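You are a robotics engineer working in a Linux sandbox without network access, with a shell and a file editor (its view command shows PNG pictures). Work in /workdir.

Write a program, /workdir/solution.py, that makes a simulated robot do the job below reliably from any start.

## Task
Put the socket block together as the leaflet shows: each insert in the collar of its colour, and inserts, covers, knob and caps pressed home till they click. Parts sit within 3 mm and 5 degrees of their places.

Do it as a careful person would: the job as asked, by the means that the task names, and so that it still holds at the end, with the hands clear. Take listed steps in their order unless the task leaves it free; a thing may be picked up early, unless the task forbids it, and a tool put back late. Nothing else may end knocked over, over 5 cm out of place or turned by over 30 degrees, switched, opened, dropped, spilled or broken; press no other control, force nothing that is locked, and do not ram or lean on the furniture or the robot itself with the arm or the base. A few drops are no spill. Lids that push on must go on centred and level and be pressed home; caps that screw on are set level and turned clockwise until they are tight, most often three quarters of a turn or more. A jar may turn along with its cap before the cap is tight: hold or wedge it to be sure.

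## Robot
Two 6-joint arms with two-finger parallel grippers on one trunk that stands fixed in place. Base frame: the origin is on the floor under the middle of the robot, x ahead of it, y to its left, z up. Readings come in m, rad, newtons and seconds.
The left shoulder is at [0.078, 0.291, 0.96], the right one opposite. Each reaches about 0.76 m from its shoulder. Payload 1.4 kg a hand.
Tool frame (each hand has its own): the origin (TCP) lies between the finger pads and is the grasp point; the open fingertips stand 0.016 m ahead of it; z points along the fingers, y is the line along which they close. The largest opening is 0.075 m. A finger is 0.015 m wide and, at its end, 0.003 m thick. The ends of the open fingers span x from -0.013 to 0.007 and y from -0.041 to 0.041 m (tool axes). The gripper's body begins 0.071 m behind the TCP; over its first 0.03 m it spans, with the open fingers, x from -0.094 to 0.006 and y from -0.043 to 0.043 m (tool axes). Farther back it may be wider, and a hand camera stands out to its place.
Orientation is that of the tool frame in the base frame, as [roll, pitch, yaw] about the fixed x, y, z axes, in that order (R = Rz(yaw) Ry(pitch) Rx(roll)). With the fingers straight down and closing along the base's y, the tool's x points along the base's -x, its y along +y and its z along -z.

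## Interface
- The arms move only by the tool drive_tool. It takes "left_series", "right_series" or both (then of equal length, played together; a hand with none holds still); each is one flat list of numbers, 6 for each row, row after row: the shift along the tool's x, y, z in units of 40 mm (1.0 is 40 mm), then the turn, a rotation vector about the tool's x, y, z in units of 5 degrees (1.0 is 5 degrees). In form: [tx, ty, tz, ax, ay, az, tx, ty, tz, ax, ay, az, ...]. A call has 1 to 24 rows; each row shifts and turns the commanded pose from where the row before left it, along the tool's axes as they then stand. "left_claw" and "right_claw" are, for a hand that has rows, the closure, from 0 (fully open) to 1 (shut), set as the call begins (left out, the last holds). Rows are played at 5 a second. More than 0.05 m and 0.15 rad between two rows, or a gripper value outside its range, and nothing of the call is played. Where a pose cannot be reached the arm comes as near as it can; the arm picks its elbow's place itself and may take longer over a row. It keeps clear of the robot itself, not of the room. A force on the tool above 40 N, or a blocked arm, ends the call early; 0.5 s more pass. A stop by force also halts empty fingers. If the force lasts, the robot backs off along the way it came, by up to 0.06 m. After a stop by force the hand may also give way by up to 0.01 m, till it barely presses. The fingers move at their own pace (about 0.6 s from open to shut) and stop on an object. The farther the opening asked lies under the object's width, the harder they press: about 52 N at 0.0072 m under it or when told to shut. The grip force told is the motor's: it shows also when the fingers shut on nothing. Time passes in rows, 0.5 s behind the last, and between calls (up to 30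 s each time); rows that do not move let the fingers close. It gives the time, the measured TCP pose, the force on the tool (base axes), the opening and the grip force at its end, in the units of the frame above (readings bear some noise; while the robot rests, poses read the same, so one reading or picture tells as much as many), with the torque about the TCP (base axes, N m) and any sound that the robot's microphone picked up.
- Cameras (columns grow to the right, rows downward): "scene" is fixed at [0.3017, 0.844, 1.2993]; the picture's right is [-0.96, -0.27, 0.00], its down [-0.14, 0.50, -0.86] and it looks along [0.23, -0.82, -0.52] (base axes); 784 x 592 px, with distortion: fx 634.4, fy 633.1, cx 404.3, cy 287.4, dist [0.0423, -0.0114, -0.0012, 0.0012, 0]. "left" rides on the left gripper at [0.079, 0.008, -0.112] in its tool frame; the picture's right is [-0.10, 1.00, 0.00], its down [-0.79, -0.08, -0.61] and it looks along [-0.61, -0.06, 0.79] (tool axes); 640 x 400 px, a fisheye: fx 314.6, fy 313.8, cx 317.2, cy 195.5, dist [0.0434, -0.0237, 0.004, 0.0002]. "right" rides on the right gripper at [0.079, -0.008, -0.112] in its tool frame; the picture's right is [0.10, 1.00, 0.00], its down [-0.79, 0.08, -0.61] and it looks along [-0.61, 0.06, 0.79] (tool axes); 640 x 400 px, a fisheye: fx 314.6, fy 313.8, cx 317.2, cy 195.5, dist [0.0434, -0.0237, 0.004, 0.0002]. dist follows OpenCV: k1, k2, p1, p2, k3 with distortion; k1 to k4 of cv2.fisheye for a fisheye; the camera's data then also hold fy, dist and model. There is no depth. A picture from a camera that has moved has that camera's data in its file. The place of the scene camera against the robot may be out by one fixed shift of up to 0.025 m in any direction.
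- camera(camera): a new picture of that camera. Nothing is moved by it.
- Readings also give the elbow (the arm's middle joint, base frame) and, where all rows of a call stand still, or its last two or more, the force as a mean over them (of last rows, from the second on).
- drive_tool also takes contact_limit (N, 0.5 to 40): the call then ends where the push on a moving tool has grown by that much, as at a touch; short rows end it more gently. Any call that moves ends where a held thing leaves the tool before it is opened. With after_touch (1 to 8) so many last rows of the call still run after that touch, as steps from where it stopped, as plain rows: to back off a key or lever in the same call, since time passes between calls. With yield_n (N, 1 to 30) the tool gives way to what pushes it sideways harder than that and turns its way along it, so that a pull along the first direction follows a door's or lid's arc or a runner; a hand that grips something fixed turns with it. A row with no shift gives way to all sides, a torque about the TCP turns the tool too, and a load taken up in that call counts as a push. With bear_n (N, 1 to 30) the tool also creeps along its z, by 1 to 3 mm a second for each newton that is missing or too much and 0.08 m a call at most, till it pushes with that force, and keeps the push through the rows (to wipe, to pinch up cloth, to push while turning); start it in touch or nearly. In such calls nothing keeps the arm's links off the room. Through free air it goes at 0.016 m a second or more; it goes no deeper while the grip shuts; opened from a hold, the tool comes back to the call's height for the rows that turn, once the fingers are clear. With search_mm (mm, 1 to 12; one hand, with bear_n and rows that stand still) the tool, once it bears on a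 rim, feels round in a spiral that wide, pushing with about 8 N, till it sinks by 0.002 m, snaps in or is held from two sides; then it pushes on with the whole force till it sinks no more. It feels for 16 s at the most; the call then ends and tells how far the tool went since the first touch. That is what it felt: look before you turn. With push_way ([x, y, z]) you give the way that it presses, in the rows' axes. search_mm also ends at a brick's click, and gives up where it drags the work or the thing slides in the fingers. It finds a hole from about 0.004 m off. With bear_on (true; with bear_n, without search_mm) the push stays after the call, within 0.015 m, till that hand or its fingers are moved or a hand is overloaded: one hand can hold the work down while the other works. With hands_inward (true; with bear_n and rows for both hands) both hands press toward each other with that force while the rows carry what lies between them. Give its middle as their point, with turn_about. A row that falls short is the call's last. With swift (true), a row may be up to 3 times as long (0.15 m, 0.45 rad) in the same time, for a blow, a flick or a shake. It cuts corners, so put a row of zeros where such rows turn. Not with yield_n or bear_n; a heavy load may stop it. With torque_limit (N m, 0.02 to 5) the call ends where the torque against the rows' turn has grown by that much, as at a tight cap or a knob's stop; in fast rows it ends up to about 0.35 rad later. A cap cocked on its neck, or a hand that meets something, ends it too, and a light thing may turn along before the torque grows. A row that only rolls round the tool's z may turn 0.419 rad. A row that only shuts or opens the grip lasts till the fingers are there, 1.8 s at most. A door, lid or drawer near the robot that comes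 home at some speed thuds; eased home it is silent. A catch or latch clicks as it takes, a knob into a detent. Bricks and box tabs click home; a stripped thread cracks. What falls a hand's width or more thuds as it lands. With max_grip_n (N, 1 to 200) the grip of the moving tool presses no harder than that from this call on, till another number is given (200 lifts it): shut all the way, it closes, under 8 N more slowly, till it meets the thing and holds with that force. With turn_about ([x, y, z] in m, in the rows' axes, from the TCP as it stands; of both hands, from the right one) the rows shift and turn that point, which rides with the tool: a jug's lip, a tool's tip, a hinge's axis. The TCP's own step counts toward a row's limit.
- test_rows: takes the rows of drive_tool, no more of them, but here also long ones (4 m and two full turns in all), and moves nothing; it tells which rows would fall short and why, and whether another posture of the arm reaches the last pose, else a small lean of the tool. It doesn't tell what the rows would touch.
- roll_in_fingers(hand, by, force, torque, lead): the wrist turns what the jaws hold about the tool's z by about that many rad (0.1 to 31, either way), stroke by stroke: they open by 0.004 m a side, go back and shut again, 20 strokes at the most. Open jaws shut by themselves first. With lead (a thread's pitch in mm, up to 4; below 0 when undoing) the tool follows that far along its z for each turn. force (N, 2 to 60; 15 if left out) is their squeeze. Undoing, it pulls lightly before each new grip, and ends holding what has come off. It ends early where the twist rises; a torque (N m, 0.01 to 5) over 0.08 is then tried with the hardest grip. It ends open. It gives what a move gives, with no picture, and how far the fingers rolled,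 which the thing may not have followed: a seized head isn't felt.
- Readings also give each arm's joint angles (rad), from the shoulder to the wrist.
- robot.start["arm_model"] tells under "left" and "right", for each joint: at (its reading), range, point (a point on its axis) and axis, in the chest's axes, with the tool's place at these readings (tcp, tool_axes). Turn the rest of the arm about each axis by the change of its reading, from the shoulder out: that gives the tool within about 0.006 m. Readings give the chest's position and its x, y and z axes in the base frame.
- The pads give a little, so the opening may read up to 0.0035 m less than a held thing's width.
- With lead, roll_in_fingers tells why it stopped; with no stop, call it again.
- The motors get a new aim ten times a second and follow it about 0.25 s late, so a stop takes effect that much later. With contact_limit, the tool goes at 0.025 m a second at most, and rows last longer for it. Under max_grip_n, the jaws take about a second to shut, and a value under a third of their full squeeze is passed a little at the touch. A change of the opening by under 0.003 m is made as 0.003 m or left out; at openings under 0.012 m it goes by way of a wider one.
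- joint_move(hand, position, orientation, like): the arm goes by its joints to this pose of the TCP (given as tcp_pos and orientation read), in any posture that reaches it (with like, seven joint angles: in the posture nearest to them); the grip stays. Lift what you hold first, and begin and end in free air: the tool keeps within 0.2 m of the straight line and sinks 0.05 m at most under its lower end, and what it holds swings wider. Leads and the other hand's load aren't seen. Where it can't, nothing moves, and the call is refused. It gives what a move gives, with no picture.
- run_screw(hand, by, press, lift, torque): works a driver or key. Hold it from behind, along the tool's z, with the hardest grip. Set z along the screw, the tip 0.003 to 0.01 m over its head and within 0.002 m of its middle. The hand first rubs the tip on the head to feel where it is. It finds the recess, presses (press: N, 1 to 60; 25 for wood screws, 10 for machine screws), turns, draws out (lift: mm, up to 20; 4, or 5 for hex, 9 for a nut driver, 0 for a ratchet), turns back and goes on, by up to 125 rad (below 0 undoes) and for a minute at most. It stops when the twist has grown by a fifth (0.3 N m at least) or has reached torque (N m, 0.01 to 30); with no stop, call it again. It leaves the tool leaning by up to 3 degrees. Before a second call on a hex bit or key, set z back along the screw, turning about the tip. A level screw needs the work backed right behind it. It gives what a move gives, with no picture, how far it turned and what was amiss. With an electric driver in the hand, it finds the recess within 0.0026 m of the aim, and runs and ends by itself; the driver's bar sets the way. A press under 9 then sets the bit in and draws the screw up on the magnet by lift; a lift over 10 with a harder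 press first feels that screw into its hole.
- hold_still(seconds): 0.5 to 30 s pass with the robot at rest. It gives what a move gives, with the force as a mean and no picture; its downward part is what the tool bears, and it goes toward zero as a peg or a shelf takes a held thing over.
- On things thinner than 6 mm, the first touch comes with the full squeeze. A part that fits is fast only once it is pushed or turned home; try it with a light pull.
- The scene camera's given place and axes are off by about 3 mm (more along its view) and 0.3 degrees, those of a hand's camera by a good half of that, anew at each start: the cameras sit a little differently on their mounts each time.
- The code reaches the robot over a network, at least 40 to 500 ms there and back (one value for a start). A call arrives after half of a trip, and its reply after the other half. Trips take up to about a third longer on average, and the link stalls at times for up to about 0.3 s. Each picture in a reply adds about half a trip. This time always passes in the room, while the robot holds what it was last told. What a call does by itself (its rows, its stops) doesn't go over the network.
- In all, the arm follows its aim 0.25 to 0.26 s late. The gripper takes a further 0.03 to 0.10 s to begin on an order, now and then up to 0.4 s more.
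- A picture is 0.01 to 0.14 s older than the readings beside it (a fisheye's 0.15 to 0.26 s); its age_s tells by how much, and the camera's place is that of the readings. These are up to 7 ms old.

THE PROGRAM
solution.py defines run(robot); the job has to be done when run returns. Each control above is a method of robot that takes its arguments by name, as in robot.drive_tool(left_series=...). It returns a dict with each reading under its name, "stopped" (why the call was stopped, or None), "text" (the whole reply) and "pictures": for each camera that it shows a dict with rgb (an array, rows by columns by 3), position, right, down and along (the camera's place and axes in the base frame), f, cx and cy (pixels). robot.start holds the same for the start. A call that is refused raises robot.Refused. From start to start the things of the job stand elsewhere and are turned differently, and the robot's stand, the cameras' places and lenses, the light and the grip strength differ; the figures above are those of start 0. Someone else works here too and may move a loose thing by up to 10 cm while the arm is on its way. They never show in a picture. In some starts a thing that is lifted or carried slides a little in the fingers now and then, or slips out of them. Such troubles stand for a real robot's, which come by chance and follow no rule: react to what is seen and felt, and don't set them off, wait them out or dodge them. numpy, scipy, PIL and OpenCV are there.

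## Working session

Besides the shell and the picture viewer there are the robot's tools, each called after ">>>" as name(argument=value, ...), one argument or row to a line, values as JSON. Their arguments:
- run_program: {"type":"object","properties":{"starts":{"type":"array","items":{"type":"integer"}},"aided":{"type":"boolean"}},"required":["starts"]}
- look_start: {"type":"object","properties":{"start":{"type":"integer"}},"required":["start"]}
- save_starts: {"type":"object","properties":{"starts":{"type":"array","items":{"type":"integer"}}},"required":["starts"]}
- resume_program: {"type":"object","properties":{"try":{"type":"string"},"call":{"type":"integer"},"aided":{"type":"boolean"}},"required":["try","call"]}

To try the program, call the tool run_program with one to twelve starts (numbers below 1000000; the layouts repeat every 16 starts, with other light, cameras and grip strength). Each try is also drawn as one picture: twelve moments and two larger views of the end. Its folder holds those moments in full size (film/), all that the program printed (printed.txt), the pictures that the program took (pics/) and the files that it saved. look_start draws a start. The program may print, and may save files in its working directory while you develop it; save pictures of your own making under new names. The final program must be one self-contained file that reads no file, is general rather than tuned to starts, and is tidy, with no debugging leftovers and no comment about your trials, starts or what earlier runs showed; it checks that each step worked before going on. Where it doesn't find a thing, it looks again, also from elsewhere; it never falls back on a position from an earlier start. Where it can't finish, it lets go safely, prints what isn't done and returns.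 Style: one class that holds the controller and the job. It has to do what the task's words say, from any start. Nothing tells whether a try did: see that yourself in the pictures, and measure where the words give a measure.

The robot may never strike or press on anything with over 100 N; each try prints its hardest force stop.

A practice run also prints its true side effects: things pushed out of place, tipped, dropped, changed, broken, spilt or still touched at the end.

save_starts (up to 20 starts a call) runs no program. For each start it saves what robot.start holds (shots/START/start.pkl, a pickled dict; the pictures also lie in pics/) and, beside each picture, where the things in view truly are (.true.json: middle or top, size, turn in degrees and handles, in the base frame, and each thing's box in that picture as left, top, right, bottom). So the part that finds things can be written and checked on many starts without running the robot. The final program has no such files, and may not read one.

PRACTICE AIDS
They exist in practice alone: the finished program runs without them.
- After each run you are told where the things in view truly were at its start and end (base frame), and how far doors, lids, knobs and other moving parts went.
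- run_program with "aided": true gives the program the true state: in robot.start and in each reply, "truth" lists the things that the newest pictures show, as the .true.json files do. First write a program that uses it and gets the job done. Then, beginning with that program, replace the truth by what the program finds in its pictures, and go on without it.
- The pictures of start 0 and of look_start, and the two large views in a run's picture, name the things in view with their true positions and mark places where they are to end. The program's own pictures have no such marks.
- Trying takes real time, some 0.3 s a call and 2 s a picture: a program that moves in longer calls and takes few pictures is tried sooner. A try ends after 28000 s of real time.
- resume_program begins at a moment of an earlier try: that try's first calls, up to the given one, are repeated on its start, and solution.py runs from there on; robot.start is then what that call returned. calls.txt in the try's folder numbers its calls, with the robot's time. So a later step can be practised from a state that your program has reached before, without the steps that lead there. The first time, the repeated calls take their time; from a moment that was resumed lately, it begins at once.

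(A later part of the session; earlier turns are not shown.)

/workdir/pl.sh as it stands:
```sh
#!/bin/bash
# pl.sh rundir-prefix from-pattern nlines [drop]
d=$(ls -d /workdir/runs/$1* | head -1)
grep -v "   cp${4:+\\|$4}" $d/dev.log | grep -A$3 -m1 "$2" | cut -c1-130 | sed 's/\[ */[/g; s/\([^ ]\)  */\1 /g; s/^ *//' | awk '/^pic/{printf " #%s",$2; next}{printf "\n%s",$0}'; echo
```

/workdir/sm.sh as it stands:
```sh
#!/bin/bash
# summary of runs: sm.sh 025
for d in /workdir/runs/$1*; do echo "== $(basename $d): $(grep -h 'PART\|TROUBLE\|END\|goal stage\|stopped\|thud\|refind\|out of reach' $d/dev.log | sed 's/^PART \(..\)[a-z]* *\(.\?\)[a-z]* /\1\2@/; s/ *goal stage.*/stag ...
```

>>> run_program(
  starts=[34,45,47,32,37,41,42,44],
  aided=true,
)

```text
start 34: the program ran to its end; ended at 935 s after 459 calls; force stops 0; side effects: none; picture: runs/033_start34/film.png
truly, at the start (base frame, m): wall box middle [0.58, -0.054, 0.777], turned -88.0 degrees; cover frame middle [0.488, 0.211, 0.765], turned -1.0 degrees; switch insert middle [0.428, 0.105, 0.773], turned 114.0 degrees; socket insert middle [0.382, -0.278, 0.761], turned 149.0 degrees; timer insert middle [0.427, 0.304, 0.761], turned -161.0 degrees; switch cover middle [0.376, 0.004, 0.76], turned -91.0 degrees; socket cover middle [0.331, 0.121, 0.762], turned 104.0 degrees; timer cover middle [0.337, -0.087, 0.764], turned -113.0 degrees; timer knob middle [0.434, 0.01, 0.76], turned -6.0 degrees; blanking cap middle [0.485, -0.23, 0.763], turned 59.0 degrees; blanking cap middle [0.29, -0.204, 0.751], turned -75.0 degrees; brown parts board middle [0.474, 0.003, 0.751], turned -91.0 degrees; tart middle [0.566, 0.433, 0.754], turned 147.0 degrees; tart middle [0.566,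 0.516, 0.754], turned 90.0 degrees; tart middle [0.65, 0.433, 0.754], turned -99.0 degrees
truly, at the end (base frame, m): wall box middle [0.579, -0.054, 0.777], turned -87.0 degrees; cover frame middle [0.579, -0.054, 0.802], turned 93.0 degrees; switch cover middle [0.576, 0.017, 0.814], turned -88.0 degrees; socket cover middle [0.579, -0.054, 0.817], turned 93.0 degrees; timer cover middle [0.583, -0.125, 0.818], turned -88.0 degrees; timer knob middle [0.583, -0.125, 0.829], turned -10.0 degrees; blanking cap middle [0.585, -0.183, 0.8], turned 117.0 degrees; blanking cap middle [0.574, 0.074, 0.801], turned 36.0 degrees; tart middle [0.566, 0.433, 0.754], turned 147.0 degrees; tart middle [0.566, 0.516, 0.754], turned 90.0 degrees; tart middle [0.65, 0.433, 0.754], turned -99.0 degrees; tart middle [0.65, 0.516, 0.754], turned -156.0 degrees; baking tray middle [0.65, 0.474, 0.744], turned 90.0 degrees
truly, parts that move: pizza box left front ear turns from 90 (shut) to 0 (open) degrees: -0 at the start, -0 to -0 on the way, -0 at the end

start 45: the program ran to its end; ended at 1360 s after 650 calls; force stops 0; side effects: none; picture: runs/033_start45/film.png
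truly, at the start (base frame, m): wall box middle [0.527, -0.027, 0.777], turned -91.0 degrees; cover frame middle [0.468, 0.197, 0.765], turned -1.0 degrees; switch insert middle [0.439, 0.075, 0.773], turned -91.0 degrees; socket insert middle [0.428, -0.043, 0.773], turned -114.0 degrees; timer insert middle [0.296, -0.106, 0.769], turned 2.0 degrees; switch cover middle [0.324, -0.017, 0.76], turned -95.0 degrees; socket cover middle [0.356, 0.081, 0.762], turned -91.0 degrees; timer cover middle [0.547, -0.249, 0.764], turned -67.0 degrees; timer knob middle [0.321, -0.204, 0.76], turned -171.0 degrees; blanking cap middle [0.332, -0.3, 0.752], turned 96.0 degrees; blanking cap middle [0.417, -0.343, 0.751], turned 38.0 degrees; brown parts board middle [0.453, -0.01, 0.751], turned -91.0 degrees
truly, at the end (base frame, m): wall box middle [0.526, -0.026, 0.777], turned -91.0 degrees; cover frame middle [0.526, -0.026, 0.802], turned 89.0 degrees; switch cover middle [0.528, 0.045, 0.814], turned -91.0 degrees; socket cover middle [0.527, -0.027, 0.817], turned -91.0 degrees; timer cover middle [0.525, -0.097, 0.818], turned -91.0 degrees; timer knob middle [0.525, -0.097, 0.829], turned 163.0 degrees; blanking cap middle [0.525, -0.155, 0.8], turned -125.0 degrees; blanking cap middle [0.549, -0.167, 0.811], turned -110.0 degrees; tart middle [0.516, 0.466, 0.754], turned 90.0 degrees; tart middle [0.516, 0.383, 0.754], turned 147.0 degrees; tart middle [0.6, 0.465, 0.754], turned -156.0 degrees; tart middle [0.6, 0.382, 0.754], turned -99.0 degrees; baking tray middle [0.6, 0.424, 0.744], turned 90.0 degrees; pizza box inner wall middle [0.6, 0.565, 0.741], turned to 0.0 degrees (shut 90.0, open 0.0); pizza box wall top middle [0.6, 0.59, 0.741], turned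 to 0.0 degrees (shut 90.0, open 0.0); pizza box front wall middle [0.6, 0.616, 0.741], turned to -0.0 degrees (shut 90.0, open 0.0)
truly, parts that move: pizza box left front ear turns from 90 (shut) to 0 (open) degrees: -0 at the start, -0 to -0 on the way, -0 at the end; pizza box inner wall turns from 90 (shut) to 0 (open) degrees: 0 at the start, 0 to 0 on the way, 0 at the end; pizza box wall top turns from 90 (shut) to 0 (open) degrees: 0 at the start, 0 to 0 on the way, 0 at the end; pizza box front wall turns from 90 (shut) to 0 (open) degrees: -0 at the start, -0 to -0 on the way, -0 at the end

start 47: the program ran to its end; ended at 881 s after 399 calls; force stops 0; side effects: none; picture: runs/033_start47/film.png
truly, at the start (base frame, m): wall box middle [0.584, 0.095, 0.777], turned -90.0 degrees; cover frame middle [0.522, 0.318, 0.765], turned 0.0 degrees; switch insert middle [0.483, -0.058, 0.773], turned 14.0 degrees; socket insert middle [0.447, -0.173, 0.761], turned -37.0 degrees; timer insert middle [0.495, 0.11, 0.773], turned -90.0 degrees; switch cover middle [0.361, 0.165, 0.758], turned 165.0 degrees; socket cover middle [0.507, 0.412, 0.75], turned -17.0 degrees; timer cover middle [0.446, 0.021, 0.764], turned -20.0 degrees; timer knob middle [0.319, -0.138, 0.748], turned -68.0 degrees; blanking cap middle [0.425, -0.043, 0.763], turned 0.0 degrees; blanking cap middle [0.686, -0.135, 0.751], turned 17.0 degrees; brown parts board middle [0.51, 0.11, 0.751], turned -90.0 degrees
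truly, at the end (base frame, m): wall box middle [0.584, 0.095, 0.777], turned -90.0 degrees; cover frame middle [0.584, 0.096, 0.802], turned -90.0 degrees; switch insert middle [0.584, 0.166, 0.792], turned 90.0 degrees; socket insert middle [0.584, 0.095, 0.792], turned -90.0 degrees; timer insert middle [0.584, 0.024, 0.793], turned -90.0 degrees; switch cover middle [0.36, 0.165, 0.757], turned 165.0 degrees; socket cover middle [0.507, 0.412, 0.75], turned -17.0 degrees; timer cover middle [0.446, 0.021, 0.764], turned -20.0 degrees; timer knob middle [0.319, -0.138, 0.748], turned -68.0 degrees; blanking cap middle [0.425, -0.043, 0.763], turned 0.0 degrees; blanking cap middle [0.686, -0.135, 0.751], turned 17.0 degrees; tart middle [0.616, 0.533, 0.754], turned 147.0 degrees; tart middle [0.616, 0.616, 0.754], turned 90.0 degrees
Stopped, as it is nowhere to be seen. Not put on: socket cover, switch cover, timer cover, knob, cap, cap

start 32: the program ran to its end; ended at 976 s after 505 calls; force stops 0; side effects: none; picture: runs/033_start32/film.png
truly, at the start (base frame, m): wall box middle [0.596, 0.132, 0.777], turned -98.0 degrees; cover frame middle [0.564, 0.362, 0.765], turned -8.0 degrees; switch insert middle [0.521, 0.243, 0.773], turned -98.0 degrees; socket insert middle [0.38, 0.081, 0.773], turned 39.0 degrees; timer insert middle [0.383, -0.1, 0.768], turned -52.0 degrees; switch cover middle [0.452, 0.175, 0.76], turned 153.0 degrees; socket cover middle [0.4, 0.275, 0.762], turned -139.0 degrees; timer cover middle [0.499, -0.197, 0.752], turned -166.0 degrees; timer knob middle [0.601, -0.093, 0.76], turned -136.0 degrees; blanking cap middle [0.622, -0.183, 0.751], turned -112.0 degrees; blanking cap middle [0.413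, -0.042, 0.763], turned 59.0 degrees; brown parts board middle [0.525, 0.157, 0.751], turned -98.0 degrees
truly, at the end (base frame, m): wall box middle [0.596, 0.132, 0.777], turned -98.0 degrees; cover frame middle [0.596, 0.132, 0.802], turned -98.0 degrees; switch cover middle [0.605, 0.203, 0.814], turned 82.0 degrees; socket cover middle [0.596, 0.132, 0.817], turned -98.0 degrees; timer cover middle [0.586, 0.062, 0.818], turned -98.0 degrees; timer knob middle [0.586, 0.062, 0.829], turned -172.0 degrees; blanking cap middle [0.613, 0.26, 0.8], turned -40.0 degrees; blanking cap middle [0.579, 0.005, 0.801], turned 52.0 degrees; tart middle [0.616, 0.533, 0.754], turned 147.0 degrees; brown parts board middle [0.524, 0.157, 0.751], turned -98.0 degrees

start 37: the program ran to its end; ended at 855 s after 390 calls; force stops 0; side effects: none; picture: runs/033_start37/film.png
truly, at the start (base frame, m): wall box middle [0.518, 0.13, 0.777], turned -84.0 degrees; cover frame middle [0.434, 0.346, 0.765], turned 6.0 degrees; switch insert middle [0.419, 0.141, 0.773], turned -127.0 degrees; socket insert middle [0.437, 0.052, 0.773], turned -84.0 degrees; timer insert middle [0.426, -0.173, 0.761], turned 38.0 degrees; switch cover middle [0.355, -0.141, 0.756], turned -61.0 degrees; socket cover middle [0.324, 0.215, 0.762], turned -108.0 degrees; timer cover middle [0.315, -0.034, 0.763], turned -121.0 degrees; timer knob middle [0.402, -0.038, 0.76], turned 96.0 degrees; blanking cap middle [0.597, -0.074, 0.763], turned -86.0 degrees; blanking cap middle [0.524, -0.191, 0.751], turned 4.0 degrees; brown parts board middle [0.443, 0.138, 0.751], turned -84.0 degrees
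truly, at the end (base frame, m): wall box middle [0.518, 0.13, 0.777], turned -84.0 degrees; cover frame middle [0.518, 0.131, 0.802], turned -84.0 degrees; switch cover middle [0.511, 0.201, 0.814], turned -85.0 degrees; socket cover middle [0.518, 0.13, 0.817], turned -84.0 degrees; timer cover middle [0.525, 0.06, 0.818], turned -84.0 degrees; timer knob middle [0.525, 0.06, 0.829], turned 159.0 degrees; blanking cap middle [0.505, 0.259, 0.8], turned -22.0 degrees; blanking cap middle [0.531, 0.002, 0.801], turned 9.0 degrees; tart middle [0.566, 0.533, 0.754], turned 147.0 degrees; brown parts board middle [0.443, 0.138, 0.751], turned -84.0 degrees; tart middle [0.65, 0.532, 0.754], turned -99.0 degrees

start 41: the program ran to its end; ended at 773 s after 397 calls; force stops 0; side effects: none; picture: runs/033_start41/film.png
truly, at the start (base frame, m): wall box middle [0.587, 0.112, 0.777], turned -91.0 degrees; cover frame middle [0.53, 0.336, 0.765], turned -1.0 degrees; switch insert middle [0.374, 0.025, 0.773], turned 114.0 degrees; socket insert middle [0.457, 0.09, 0.773], turned 121.0 degrees; timer insert middle [0.395, -0.227, 0.761], turned 12.0 degrees; switch cover middle [0.385, 0.119, 0.76], turned -97.0 degrees; socket cover middle [0.426, 0.245, 0.762], turned -118.0 degrees; timer cover middle [0.545, -0.232, 0.752], turned 156.0 degrees; timer knob middle [0.374, -0.068, 0.76], turned 17.0 degrees; blanking cap middle [0.616, -0.141, 0.751], turned -40.0 degrees; blanking cap middle [0.453, -0.237, 0.751], turned -78.0 degrees; brown parts board middle [0.513, 0.129, 0.751], turned -91.0 degrees
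truly, at the end (base frame, m): wall box middle [0.586, 0.112, 0.777], turned -91.0 degrees; cover frame middle [0.586, 0.112, 0.802], turned -91.0 degrees; switch cover middle [0.588, 0.183, 0.814], turned -91.0 degrees; socket cover middle [0.586, 0.112, 0.817], turned -92.0 degrees; timer cover middle [0.584, 0.041, 0.818], turned 89.0 degrees; timer knob middle [0.584, 0.041, 0.829], turned -43.0 degrees; blanking cap middle [0.589, 0.241, 0.801], turned -44.0 degrees; blanking cap middle [0.583, -0.016, 0.801], turned -10.0 degrees; tart middle [0.616, 0.483, 0.754], turned 147.0 degrees; tart middle [0.616, 0.566, 0.754], turned 90.0 degrees

start 42: the program ran to its end; ended at 1502 s after 675 calls; force stops 0; side effects: none; picture: runs/033_start42/film.png
truly, at the start (base frame, m): wall box middle [0.571, 0.039, 0.777], turned -83.0 degrees; cover frame middle [0.482, 0.253, 0.765], turned 7.0 degrees; switch insert middle [0.391, -0.095, 0.773], turned 177.0 degrees; socket insert middle [0.496, -0.084, 0.773], turned 4.0 degrees; timer insert middle [0.481, 0.043, 0.773], turned -83.0 degrees; switch cover middle [0.398, 0.032, 0.76], turned -83.0 degrees; socket cover middle [0.387, 0.122, 0.762], turned -83.0 degrees; timer cover middle [0.391, -0.171, 0.764], turned -41.0 degrees; timer knob middle [0.492, -0.308, 0.748], turned 18.0 degrees; blanking cap middle [0.644, -0.172, 0.763], turned 28.0 degrees; blanking cap middle [0.391, -0.026, 0.763], turned 82.0 degrees; brown parts board middle [0.496, 0.045, 0.751], turned -83.0 degrees
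truly, at the end (base frame, m): wall box middle [0.57, 0.039, 0.777], turned -83.0 degrees; cover frame middle [0.57, 0.039, 0.802], turned 97.0 degrees; switch cover middle [0.561, 0.11, 0.814], turned -83.0 degrees; socket cover middle [0.57, 0.039, 0.817], turned -83.0 degrees; timer cover middle [0.579, -0.031, 0.818], turned -83.0 degrees; timer knob middle [0.579, -0.031, 0.829], turned 15.0 degrees; blanking cap middle [0.58, 0.18, 0.811], turned -91.0 degrees; blanking cap middle [0.554, 0.167, 0.801], turned -31.0 degrees; tart middle [0.616, 0.433, 0.754], turned 147.0 degrees; tart middle [0.616, 0.516, 0.754], turned 90.0 degrees
truly, parts that move: pizza box left front ear turns from 90 (shut) to 0 (open) degrees: -0 at the start, -0 to -0 on the way, -0 at the end

start 44: the program ran to its end; ended at 792 s after 403 calls; force stops 0; side effects: none; picture: runs/033_start44/film.png
truly, at the start (base frame, m): wall box middle [0.477, -0.039, 0.777], turned -90.0 degrees; cover frame middle [0.415, 0.184, 0.765], turned 0.0 degrees; switch insert middle [0.389, 0.049, 0.773], turned -90.0 degrees; socket insert middle [0.378, -0.329, 0.761], turned -56.0 degrees; timer insert middle [0.369, -0.026, 0.773], turned -21.0 degrees; switch cover middle [0.281, -0.022, 0.76], turned 26.0 degrees; socket cover middle [0.251, 0.065, 0.759], turned 104.0 degrees; timer cover middle [0.512, -0.287, 0.761], turned -71.0 degrees; timer knob middle [0.284, -0.262, 0.76], turned -142.0 degrees; blanking cap middle [0.335, -0.211, 0.763], turned -72.0 degrees; blanking cap middle [0.272, -0.215, 0.763], turned -105.0 degrees; brown parts board middle [0.403, -0.024, 0.751], turned -90.0 degrees; tart middle [0.516, 0.383, 0.754], turned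 147.0 degrees
truly, at the end (base frame, m): wall box middle [0.477, -0.039, 0.777], turned -90.0 degrees; cover frame middle [0.477, -0.039, 0.802], turned 90.0 degrees; switch cover middle [0.477, 0.032, 0.814], turned 90.0 degrees; socket cover middle [0.477, -0.039, 0.817], turned 90.0 degrees; timer cover middle [0.477, -0.11, 0.818], turned 90.0 degrees; timer knob middle [0.477, -0.11, 0.829], turned 70.0 degrees; blanking cap middle [0.477, 0.09, 0.8], turned -104.0 degrees; blanking cap middle [0.477, -0.168, 0.8], turned -114.0 degrees; tart middle [0.6, 0.382, 0.754], turned -99.0 degrees; baking tray middle [0.6, 0.424, 0.744], turned 90.0 degrees
truly, parts that move: pizza box left front ear turns from 90 (shut) to 0 (open) degrees: -0 at the start, -0 to -0 on the way, -0 at the end; pizza box inner wall turns from 90 (shut) to 0 (open) degrees: 0 at the start, 0 to 0 on the way, 0 at the end; pizza box front wall turns from 90 (shut) to 0 (open) degrees: -0 at the start, -0 to -0 on the way, -0 at the end
```

```bash
cd /workdir; ./sm.sh 033; grep -h "heard" runs/033*/dev.log | sed 's/.*heard: //' | cut -c1-30 | sort | uniq -c
```

```text
== 033_start32: soi@28 swi@72 tii@109 stage fr@164 soc@188 swc@224 tic@261 stage MEND timer cover 6 1 kn@326 ca@362 ca@420 stage 461 ['left hand out of reach, approached as far as the arm can: row 3  !it has shifted in the fingers 464 stage END [] 505 975.8  
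== 033_start34: soi@28 swi@63 tii@100 stage fr@155 soc@182 swc@219 tic@257 !it would not go in 293 stage kn@338 ca@372 ca@404 stage END [] 459 935.2  
== 033_start37: soi@28 swi@65 tii@102 fr@142 soc@166 swc@202 tic@238 kn@274 ca@306 ca@338 stage END [] 390 854.8  
== 033_start41: soi@28 swi@65 tii@102 fr@144 soc@168 swc@205 tic@242 kn@282 ca@314 ca@346 stage END [] 397 772.9  
== 033_start42: soi@28 swi@129 tii@166 fr@205 soc@230 swc@266 tic@302 !it would not go in 337 stage kn@381 ca@413 ca@447 !it does not sit in its place 474 !no grip takes it to its place 509 !no grip takes it to its place 511 !the fingers do not get round it 525 !it was not where it had been 531 !it was not where it had been 536 stage MEND cap 9 1 600 ['stopped in row 8 (left hand): the arm was blocked (hand on somet MEND cap 9 1 615 ['stopped in row 9 (right hand): the arm was blocked (hand on some MEND knob 9 1 628 ['stopped in row 10 (right hand): the arm was blocked (hand on som MEND timer cover 9 1 642 ['stopped in row 9 (right hand): the arm was blocked (hand on some MEND switch cover 9 1 657 ['stopped in row 8 (left hand): the arm was blocked (hand on somet MEND socket cover 9 1 671 ['stopped in row 9 (left hand): the arm was blocked (hand on somet END [] 675 1501.9  
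== 033_start44: soi@28 swi@64 tii@101 fr@145 soc@170 stage swc@226 tic@264 kn@303 ca@337 ca@369 END [] 403 791.9  
== 033_start45: soi@28 swi@64 tii@101 fr@137 soc@170 !it was not where it had been 175 !the fingers do not get round it 196 swc@237 tic@274 !it would not go in 309 kn@335 ca@367 !it has shifted in the fingers 387 stage ca@430 stage !it does not sit in its place 475 stage MEND cap 9 1 574 ['stopped in row 7 (right hand): the arm was blocked (hand on some MEND cap 9 1 590 ['stopped in row 9 (left hand): the arm was blocked (hand on somet MEND knob 9 1 605 ['stopped in row 8 (right hand): the arm was blocked (hand on some MEND timer cover 9 1 619 ['stopped in row 8 (right hand): the arm was blocked (hand on some MEND switch cover 9 1 632 ['stopped in row 10 (right hand): the arm was blocked (hand on som MEND socket cover 9 1 646 ['stopped in row 9 (right hand): the arm was blocked (hand on some END [] 650 1359.7  
== 033_start47: soi@28 stage swi@84 tii@121 fr@157 soc@181 !it was not where it had been 274 END ['socket cover', 'switch cover', 'timer cover', 'knob', 'cap', 'ca  Stopped, as it is nowhere to be seen. Not put on: socket cover, switch cover, timer cover, knob, cap, cap
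      3 pop']
     67 snap']
```

```bash
cd /workdir && ./pl.sh 033_start42 "PART cap 447" 150 'land' | cut -c1-110
```

```text
PART cap 447 #449
inspect 0.62 [0.1 2.6 -1.6] tilt 1
truth [3.7 2.5 -1.3] tilt 1 0 yaw -81
plan cap 0.01 0.04 0.31 0
arm left width 0.0235 lean 16 fitting True
see part 0.66 [1.7 -1.8 -0.3] 1.5 #453
truth [4.6 -0.4 -0.3] tilt 2 0 yaw -82
see part 0.68 [1.0 1.0 0.8] 1.0 #455
truth [5.6 0.6 0.5] tilt 2 0 yaw -82
closed 20.2 23.5
see held 0.56 [-0.3 0.1 -0.2] [0.0 -0.0 0.0] #459
truth [4.3 0.0 1.1] tilt 2 4 yaw -83
goal seat 0.28 [556.6 168.7 794.7]
wide held 0.32 0.4 1 7
see held 0.32 [-0.3 0.0 -0.2] [0.0 0.0 0.0] #462
truth [3.0 0.0 0.2] tilt 1 2 yaw -53
see box 0.7 [2.5 -2.2 -2.4] [0.1 -0.0 0.0] #462
wide held 0.35 0.55 3 17
see held 0.55 [-1.4 -0.0 4.8] [0.0 18.3 0.0] #464
truth [3.8 0.6 -5.3] tilt 18 2 yaw -53
see box 0.71 [-0.3 0.0 0.4] [-0.0 -0.0 -0.1] #464
at [0.8 -0.5 -3.6] [-0.3 0.1 -0.2]
at [-0.9 -1.3 -7.8] [-0.5 0.4 -0.2]
at [-1.0 -1.8 -11.7] [-0.7 0.5 0.2]
see box 0.65 [-1.0 -0.1 0.2] [0.1 -0.2 -0.2] #469
see held 0.4 [0.2 -0.1 0.1] [-0.0 -0.0 0.0] #469
truth [2.4 2.0 -4.1] tilt 1 20 yaw -55
seat off [-0.8 -0.9 -2.3] [-0.9 0.4 0.4]
press left 14 0.11
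see box 0.67 [-0.1 -2.2 0.7] [-0.2 0.3 0.1] #474
sits 0.17 [0.0 0.0 2.8] #474
TROUBLE it does not sit in its place 474
see box 0.57 [-0.6 2.7 -0.4] [-0.1 0.4 0.2]
wide [256.7 256.6 264.1] 0.57 [-0.6 2.7 -0.4] [-0.1 0.4 0.2] #476
sits 0.31 [0.0 -0.0 4.3] #476 #476
inspect 0.31 [0.2 -1.3 5.7] tilt 79
truth [2.5 0.2 0.9] tilt 79 19 yaw 63
found [('cap', False)]
found [('cap', np.float64(0.24))]
see box 0.64 [2.0 -1.7 -0.1] [-0.1 -0.2 -0.1] #482
sits 0.18 [0.0 0.0 3.0] #482 #482
inspect 0.3 [4.6 -14.7 -1.2] tilt 23
truth [-1.2 -8.6 7.5] tilt 23 19 yaw 36
found [('cap', False)]
found [('cap', np.float64(0.36))] #509
inspect 0.36 [14.8 6.2 -7.6] tilt 1
truth [3.9 5.2 1.7] tilt 1 0 yaw -54
TROUBLE no grip takes it to its place 509 #511
inspect 0.68 [1.4 -3.4 0.6] tilt 1
truth [5.4 1.9 2.2] tilt 1 0 yaw -54
TROUBLE no grip takes it to its place 511 #513
inspect 0.59 [1.0 -1.7 -0.1] tilt 1
truth [6.3 0.1 2.1] tilt 1 0 yaw -53
plan cap 0.39 0.39 1.87 0.004
arm right width 0.0235 lean 41 fitting True
see part 0.62 [-0.9 0.8 0.4] 2.2 #515
truth [5.4 0.9 2.5] tilt 1 0 yaw -55
see part 0.66 [-0.9 2.0 0.3] 0.4 #517
truth [4.5 2.9 2.7] tilt 1 0 yaw -56
TROUBLE the fingers do not get round it 525 #527
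inspect 0.66 [1.3 -1.0 -0.7] tilt 1
truth [5.8 1.9 2.0] tilt 1 0 yaw -48
plan cap 0.91 0.91 2.6 0.004
arm right width 0.0235 lean 50 fitting True
see part 0.61 [-0.8 0.0 0.8] 1.5 #529
truth [5.0 2.0 2.8] tilt 1 0 yaw -47
see part 0.4 [0.2 7.0 -1.3] 3.0
see part 0.43 [1.1 12.9 3.6] 1.9 #531
TROUBLE it was not where it had been 531 #533
inspect 0.72 [0.5 -0.1 -0.4] tilt 1
truth [5.5 1.9 2.4] tilt 1 0 yaw -61
plan cap 3.51 3.68 4.04 0.004
arm left width 0.0235 lean 46 fitting True
see part 0.4 [-6.9 -0.0 2.4] 2.6
see part 0.4 [-6.9 -0.0 2.4] 2.6 #536
TROUBLE it was not where it had been 536 #539
inspect 0.69 [0.6 -1.7 -0.5] tilt 0
truth [6.1 0.2 1.9] tilt 0 0 yaw -54
plan cap 1.0 1.0 2.52 0.004
arm right width 0.0235 lean 45 fitting True
see part 0.59 [-1.1 1.3 1.1] 1.9
see part 0.6 [-1.1 1.2 1.1] 3.8 #541
truth [5.0 1.4 3.0] tilt 1 0 yaw -57
see part 0.56 [-0.6 2.7 -0.5] 0.7
see part 0.55 [-0.5 2.7 -0.5] 0.7 #543
truth [4.4 4.1 2.5] tilt 1 0 yaw -57
closed 22.2 23.5
call 547 ['heard: pop']
wide held 0.53 0.54 21 21
see held 0.53 [0.4 0.0 0.2] [-0.0 -0.2 0.0] #548
truth [3.6 2.7 3.4] tilt 1 1 yaw -58
goal stage 1.52 [390.2 103.3 752.0]
see held 0.57 [-0.0 0.0 -0.0] [-0.0 -0.2 0.0] #550
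truth [2.8 2.5 0.6] tilt 0 1 yaw -57 #557
inspect 0.64 [-0.5 -0.7 -0.9] tilt 0
truth [3.0 2.5 0.3] tilt 0 0 yaw -55
plan cap 0.01 0.04 0.33 0
arm left width 0.0235 lean 15 fitting True
see part 0.66 [0.4 -4.7 -3.3] 1.4 #560
truth [3.6 -2.0 -3.3] tilt 1 0 yaw -54
see part 0.69 [0.9 2.3 -0.9] 1.5 #562
truth [4.5 0.2 -4.1] tilt 0 0 yaw -55
closed 20.0 23.5
wide held 0.47 0.56 10 18
see held 0.47 [-1.0 0.0 -0.6] [0.0 0.0 0.0] #567
truth [3.3 0.1 -3.7] tilt 0 0 yaw -56
goal seat 0.31 [559.3 165.3 793.0]
wide held 0.37 0.48 4 12
see held 0.37 [-0.7 0.0 -0.4] [0.0 0.1 0.0] #569
truth [3.6 1.1 -2.6] tilt 1 1 yaw 4
see box 0.64 [-0.4 1.8 -0.5] [0.0 -0.0 0.1] #569
wide held 0.28 0.42 -1 10
```

```bash
cd /workdir && cat pv.py; python3 pv.py 033_start42 455 459 462 464 469 474
```

```text
# pv.py run n n n ... : pictures with fit dots
from off import *
import glob
st,S=load(sorted(glob.glob('runs/'+sys.argv[1]+'*'))[0])
ims=[]
for a in sys.argv[2:]:
    n=int(a.rstrip('r')); s=[s for s in S if s.n==n][0]
    im=cv2.resize(s.pic['rgb'][:,:,::-1],None,fx=1.2,fy=1.2,interpolation=cv2.INTER_CUBIC); im=(255*(im/255.)**.7).astype(np.uint8)
    for e,col in zip((s.extra or []) if not a.endswith('r') else [],[(0,255,0),(255,0,255),(0,255,255),(255,255,0)]):
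        for d in e['dots']:
            for u in d[::1+len(d)//400]: cv2.circle(im,(int((u[0]+.5)*4.8-2),int((u[1]+.5)*4.8-2)),3,col,-1,cv2.LINE_AA,2)
    im=im[::-1,::-1].copy(); cv2.putText(im,str(n),(5,25),0,.8,(0,0,255),2); ims.append(im)
if len(ims)%2: ims.append(ims[0]*0)
cv2.imwrite('v/s.png',np.vstack([np.hstack(ims[k:k+2]) for k in range(0,len(ims),2)]))
```

```bash
cd /workdir && ./pl.sh 033_start45 "PART cap 367" 215 'land' | cut -c1-100
```

```text
PART cap 367 #369
inspect 0.72 [1.0 1.0 -4.0] tilt 1
truth [7.3 -1.7 -3.5] tilt 1 0 yaw -37
plan cap 0.01 0.04 0.37 0
arm right width 0.0235 lean 15 fitting True
see part 0.71 [0.2 1.0 -3.5] 2.4 #371
truth [5.1 -3.4 -3.4] tilt 2 0 yaw -36
see part 0.72 [-0.4 1.9 0.5] 1.8 #373
truth [4.7 -1.4 -3.0] tilt 0 0 yaw -37
closed 20.2 23.5
wide held 0.52 0.62 13 23
see held 0.52 [0.0 -0.0 0.0] [-0.0 0.0 -0.0] #377
truth [4.8 -2.5 -3.0] tilt 1 0 yaw -37
goal seat 0.32 [529.2 -154.2 791.4]
wide held 0.42 0.46 7 11
see held 0.42 [0.1 -0.1 0.1] [-0.0 0.0 -0.0] #379
truth [3.7 0.8 -0.9] tilt 2 2 yaw 53
see box 0.86 [-0.0 -0.7 -1.2] [-0.0 0.3 -0.1] #379
wide held 0.4 0.49 6 16
see held 0.49 [8.6 -0.0 -9.8] [-0.0 10.9 -0.0] #381
truth [3.4 6.6 10.9] tilt 11 1 yaw 54
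see box 0.86 [-0.2 1.0 -0.5] [-0.1 -0.1 0.2] #381
at [-0.8 2.1 9.8] [0.6 0.6 0.2]
at [-0.3 1.4 9.3] [0.6 0.5 0.1]
at [-2.9 0.4 8.1] [0.3 0.9 0.1]
see box 0.78 [0.6 -2.6 -1.0] [-0.1 -0.0 -0.2] #386
see held 0.43 [-0.4 -0.0 -0.2] [-0.0 -0.2 -0.0] #386
truth [3.9 5.5 9.2] tilt 1 10 yaw 54
seat off [-5.1 0.2 19.2] [0.4 0.7 0.3]
gauge 9.2 [0.1 -0.5 -0.9]
TROUBLE it has shifted in the fingers 387
goal stage 1.68 [378.1 1.0 752.0]
wide held 0.31 0.67 1 28
see held 0.67 [-8.2 0.2 10.3] [0.0 -11.6 0.0] #390
truth [-0.3 0.6 -2.9] tilt 12 12 yaw -65 #398
inspect 0.69 [4.1 1.1 -3.5] tilt 1
truth [4.6 0.1 -3.3] tilt 1 0 yaw -65
plan cap 0.01 0.06 0.32 0
arm left width 0.0235 lean 16 fitting True
see part 0.75 [4.6 -1.2 -3.2] 1.4 #402
truth [6.8 -3.6 -3.1] tilt 2 0 yaw -64
see part 0.79 [0.2 -1.3 0.5] 1.0 #404
truth [7.1 -4.9 -2.6] tilt 1 0 yaw -64
closed 20.2 23.5
see held 0.57 [-0.2 -0.0 -0.1] [-0.0 -0.0 -0.0] #408
truth [6.6 -3.0 -1.6] tilt 1 0 yaw -64
goal seat 0.27 [531.2 101.5 788.9]
wide held 0.35 0.45 3 11
see held 0.35 [-0.3 -0.0 -0.2] [0.0 0.1 0.0] #411
truth [5.3 -1.3 1.8] tilt 2 1 yaw -34
see box 0.74 [4.2 -0.7 2.8] [-0.1 0.0 0.2] #411
wide held 0.34 0.38 2 6
see held 0.34 [-0.2 0.0 -0.2] [0.0 0.0 0.0] #413
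truth [4.9 -3.6 1.8] tilt 1 1 yaw -35
see box 0.78 [-1.4 -2.5 0.5] [-0.0 -0.3 -0.3] #413
at [0.3 0.4 -3.0] [0.1 0.1 -0.0]
at [-1.5 -0.3 -5.6] [-0.1 0.7 -0.0]
at [-1.6 -0.1 -8.5] [-0.3 1.1 0.1]
see box 0.76 [1.1 1.4 -1.2] [0.2 -0.3 0.1] #418
see held 0.61 [0.7 -0.0 0.4] [-0.0 -0.2 -0.0] #418
truth [5.9 -3.1 1.5] tilt 2 1 yaw -34
seat off [0.4 -0.8 1.9] [-0.3 1.1 -0.0]
press left 14 0.12
see box 0.71 [-0.6 -1.5 1.9] [-0.2 -0.3 -0.2] #423
sits 0.82 [-0.0 0.0 0.8] #423
seat off [-0.0 0.0 0.8] [-0.0 -0.0 -0.0]
call 426 ['heard: snap']
tip [-0.2 0.5 -2.8] 8
tip 14 [-0.5 0.0 -3.1] 8
PART cap 430 #433
inspect 0.44 [-1.2 3.7 -6.1] tilt 91
truth [5.8 1.0 -6.1] tilt 91 90 yaw 2
plan cap 0.08 0.08 2.26 0
arm right width 0.0235 lean 1 fitting False
see part 0.81 [1.3 2.8 -5.5] 1.8 #435
truth [5.9 -2.5 -5.4] tilt 90 90 yaw 1
see part 0.81 [-0.3 0.1 0.7] 1.2 #437
truth [5.6 -2.5 -4.7] tilt 90 90 yaw 1
closed 20.3 23.5
see held 0.6 [0.6 -0.0 0.4] [0.0 -0.2 0.0] #441
truth [5.9 -3.3 -5.0] tilt 89 90 yaw 0
goal stage 2.17 [361.0 -228.3 764.0]
wide held 0.54 0.55 20 20
see held 0.54 [-0.0 0.0 -0.0] [0.0 0.0 0.0] #443
truth [2.8 -0.7 -4.8] tilt 90 89 yaw 0 #452
inspect 0.66 [0.8 -1.0 1.2] tilt 91
truth [4.3 -1.2 -4.5] tilt 91 90 yaw 0
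plan cap 0.07 0.81 1.2 0
arm right width 0.0235 lean 51 fitting True
see part 0.74 [0.8 2.7 -3.2] 1.0 #455
truth [4.0 -3.3 -3.1] tilt 90 90 yaw 1
see part 0.66 [-0.0 -0.2 -0.4] 3.5 #457
truth [4.0 -3.5 -3.5] tilt 87 90 yaw 0
closed 20.3 23.5
wide held 0.44 0.57 8 19
see held 0.57 [-2.3 0.0 5.5] [-0.0 31.3 -0.0] #461
truth [5.8 -7.7 -6.3] tilt 56 90 yaw 0
goal seat 0.35 [531.9 -159.6 793.3]
see held 0.58 [-0.2 0.1 -0.1] [0.0 0.0 0.0] #463
truth [4.8 -2.3 -7.2] tilt 2 36 yaw 38
see box 0.86 [-2.4 3.4 -2.3] [0.0 0.3 -0.0] #463
wide held 0.37 0.56 5 14
see held 0.37 [-0.1 0.0 -0.1] [0.0 0.0 0.0] #465
truth [4.0 0.2 -7.3] tilt 1 35 yaw 37
see box 0.85 [-0.7 2.0 -0.8] [-0.0 0.0 0.3] #465
at [-0.3 0.3 -0.8] [0.5 -0.0 0.0]
at [2.2 -1.1 -3.7] [0.3 -0.5 -0.1]
at [0.6 -0.9 -10.4] [-0.1 -0.3 0.1]
see box 0.79 [-0.0 -2.7 -0.4] [0.0 0.1 -0.2] #470
see held 0.43 [0.3 0.0 0.2] [0.0 -0.0 0.0] #470
truth [4.6 -2.4 -8.8] tilt 1 35 yaw 38
seat off [-2.5 -0.5 -0.1] [-0.0 -0.4 0.3]
press right 14 0.1
see box 0.73 [-0.5 2.3 1.6] [-0.1 0.1 0.2] #475
sits 0.18 [0.0 0.1 5.9] #475
TROUBLE it does not sit in its place 475
see box 0.75 [1.0 -1.7 0.2] [0.0 0.0 -0.2] #477
sits 0.22 [0.0 0.0 2.3] #477 #477
inspect 0.3 [0.7 -0.8 5.5] tilt 85
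truth [5.6 -0.8 -0.5] tilt 85 28 yaw 76
found [('cap', np.float64(0.26))] #483
inspect 0.26 [14.1 -4.1 9.4] tilt 35
truth [250.8 -73.9 -42.5] tilt 35 28 yaw 17
found [('cap', False)]
found [('cap', np.float64(0.34))] #512
inspect 0.53 [14.0 -5.4 -7.8] tilt 2
truth [3.7 -4.2 1.5] tilt 2 0 yaw 55
plan cap 0.42 0.42 1.84 0.002
arm left width 0.0235 lean 16 fitting True
see part 0.67 [1.7 2.3 -1.1] 2.4 #515
truth [5.4 -2.0 0.3] tilt 1 0 yaw 53
see part 0.71 [-0.4 -2.7 2.0] 1.0 #517
truth [4.9 -4.7 2.3] tilt 1 0 yaw 53
closed 22.3 23.5
call 520 ['heard: pop']
wide held 0.52 0.52 16 16
see held 0.52 [0.6 -0.1 0.3] [-0.0 -0.0 -0.0] #521
truth [3.8 -2.9 1.1] tilt 1 0 yaw 54
goal stage 1.42 [359.3 101.2 752.0]
see held 0.72 [0.0 -0.1 0.0] [-0.0 -0.0 -0.0] #524
truth [4.6 -4.5 -4.9] tilt 1 2 yaw 83 #533
inspect 0.7 [0.5 0.7 -0.5] tilt 1
truth [6.7 -3.1 -5.0] tilt 1 0 yaw 80
plan cap 0.01 0.09 0.38 0
arm right width 0.0235 lean 31 fitting True
see part 0.82 [-5.4 -0.4 -2.6] 1.2 #536
truth [1.6 1.7 -2.5] tilt 1 0 yaw 79
see part 0.84 [-1.1 0.4 0.4] 0.7 #538
truth [0.4 2.1 -2.1] tilt 1 0 yaw 80
closed 20.2 23.5
see held 0.56 [0.9 -0.0 0.5] [0.0 -0.1 -0.0] #542
truth [0.2 1.7 -2.1] tilt 1 0 yaw 81
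goal seat 0.23 [529.6 -156.4 791.1]
wide held 0.55 0.59 20 23
see held 0.55 [0.2 -0.0 0.1] [0.0 0.0 -0.0] #544
truth [4.6 1.4 -1.2] tilt 1 1 yaw -10
see box 0.67 [-0.4 2.2 0.2] [0.2 -0.1 0.1] #544
wide held 0.49 0.55 15 20
see held 0.49 [-0.1 -0.0 -0.0] [-0.0 0.1 0.0] #546
truth [3.7 2.6 -1.1] tilt 1 0 yaw -9
```

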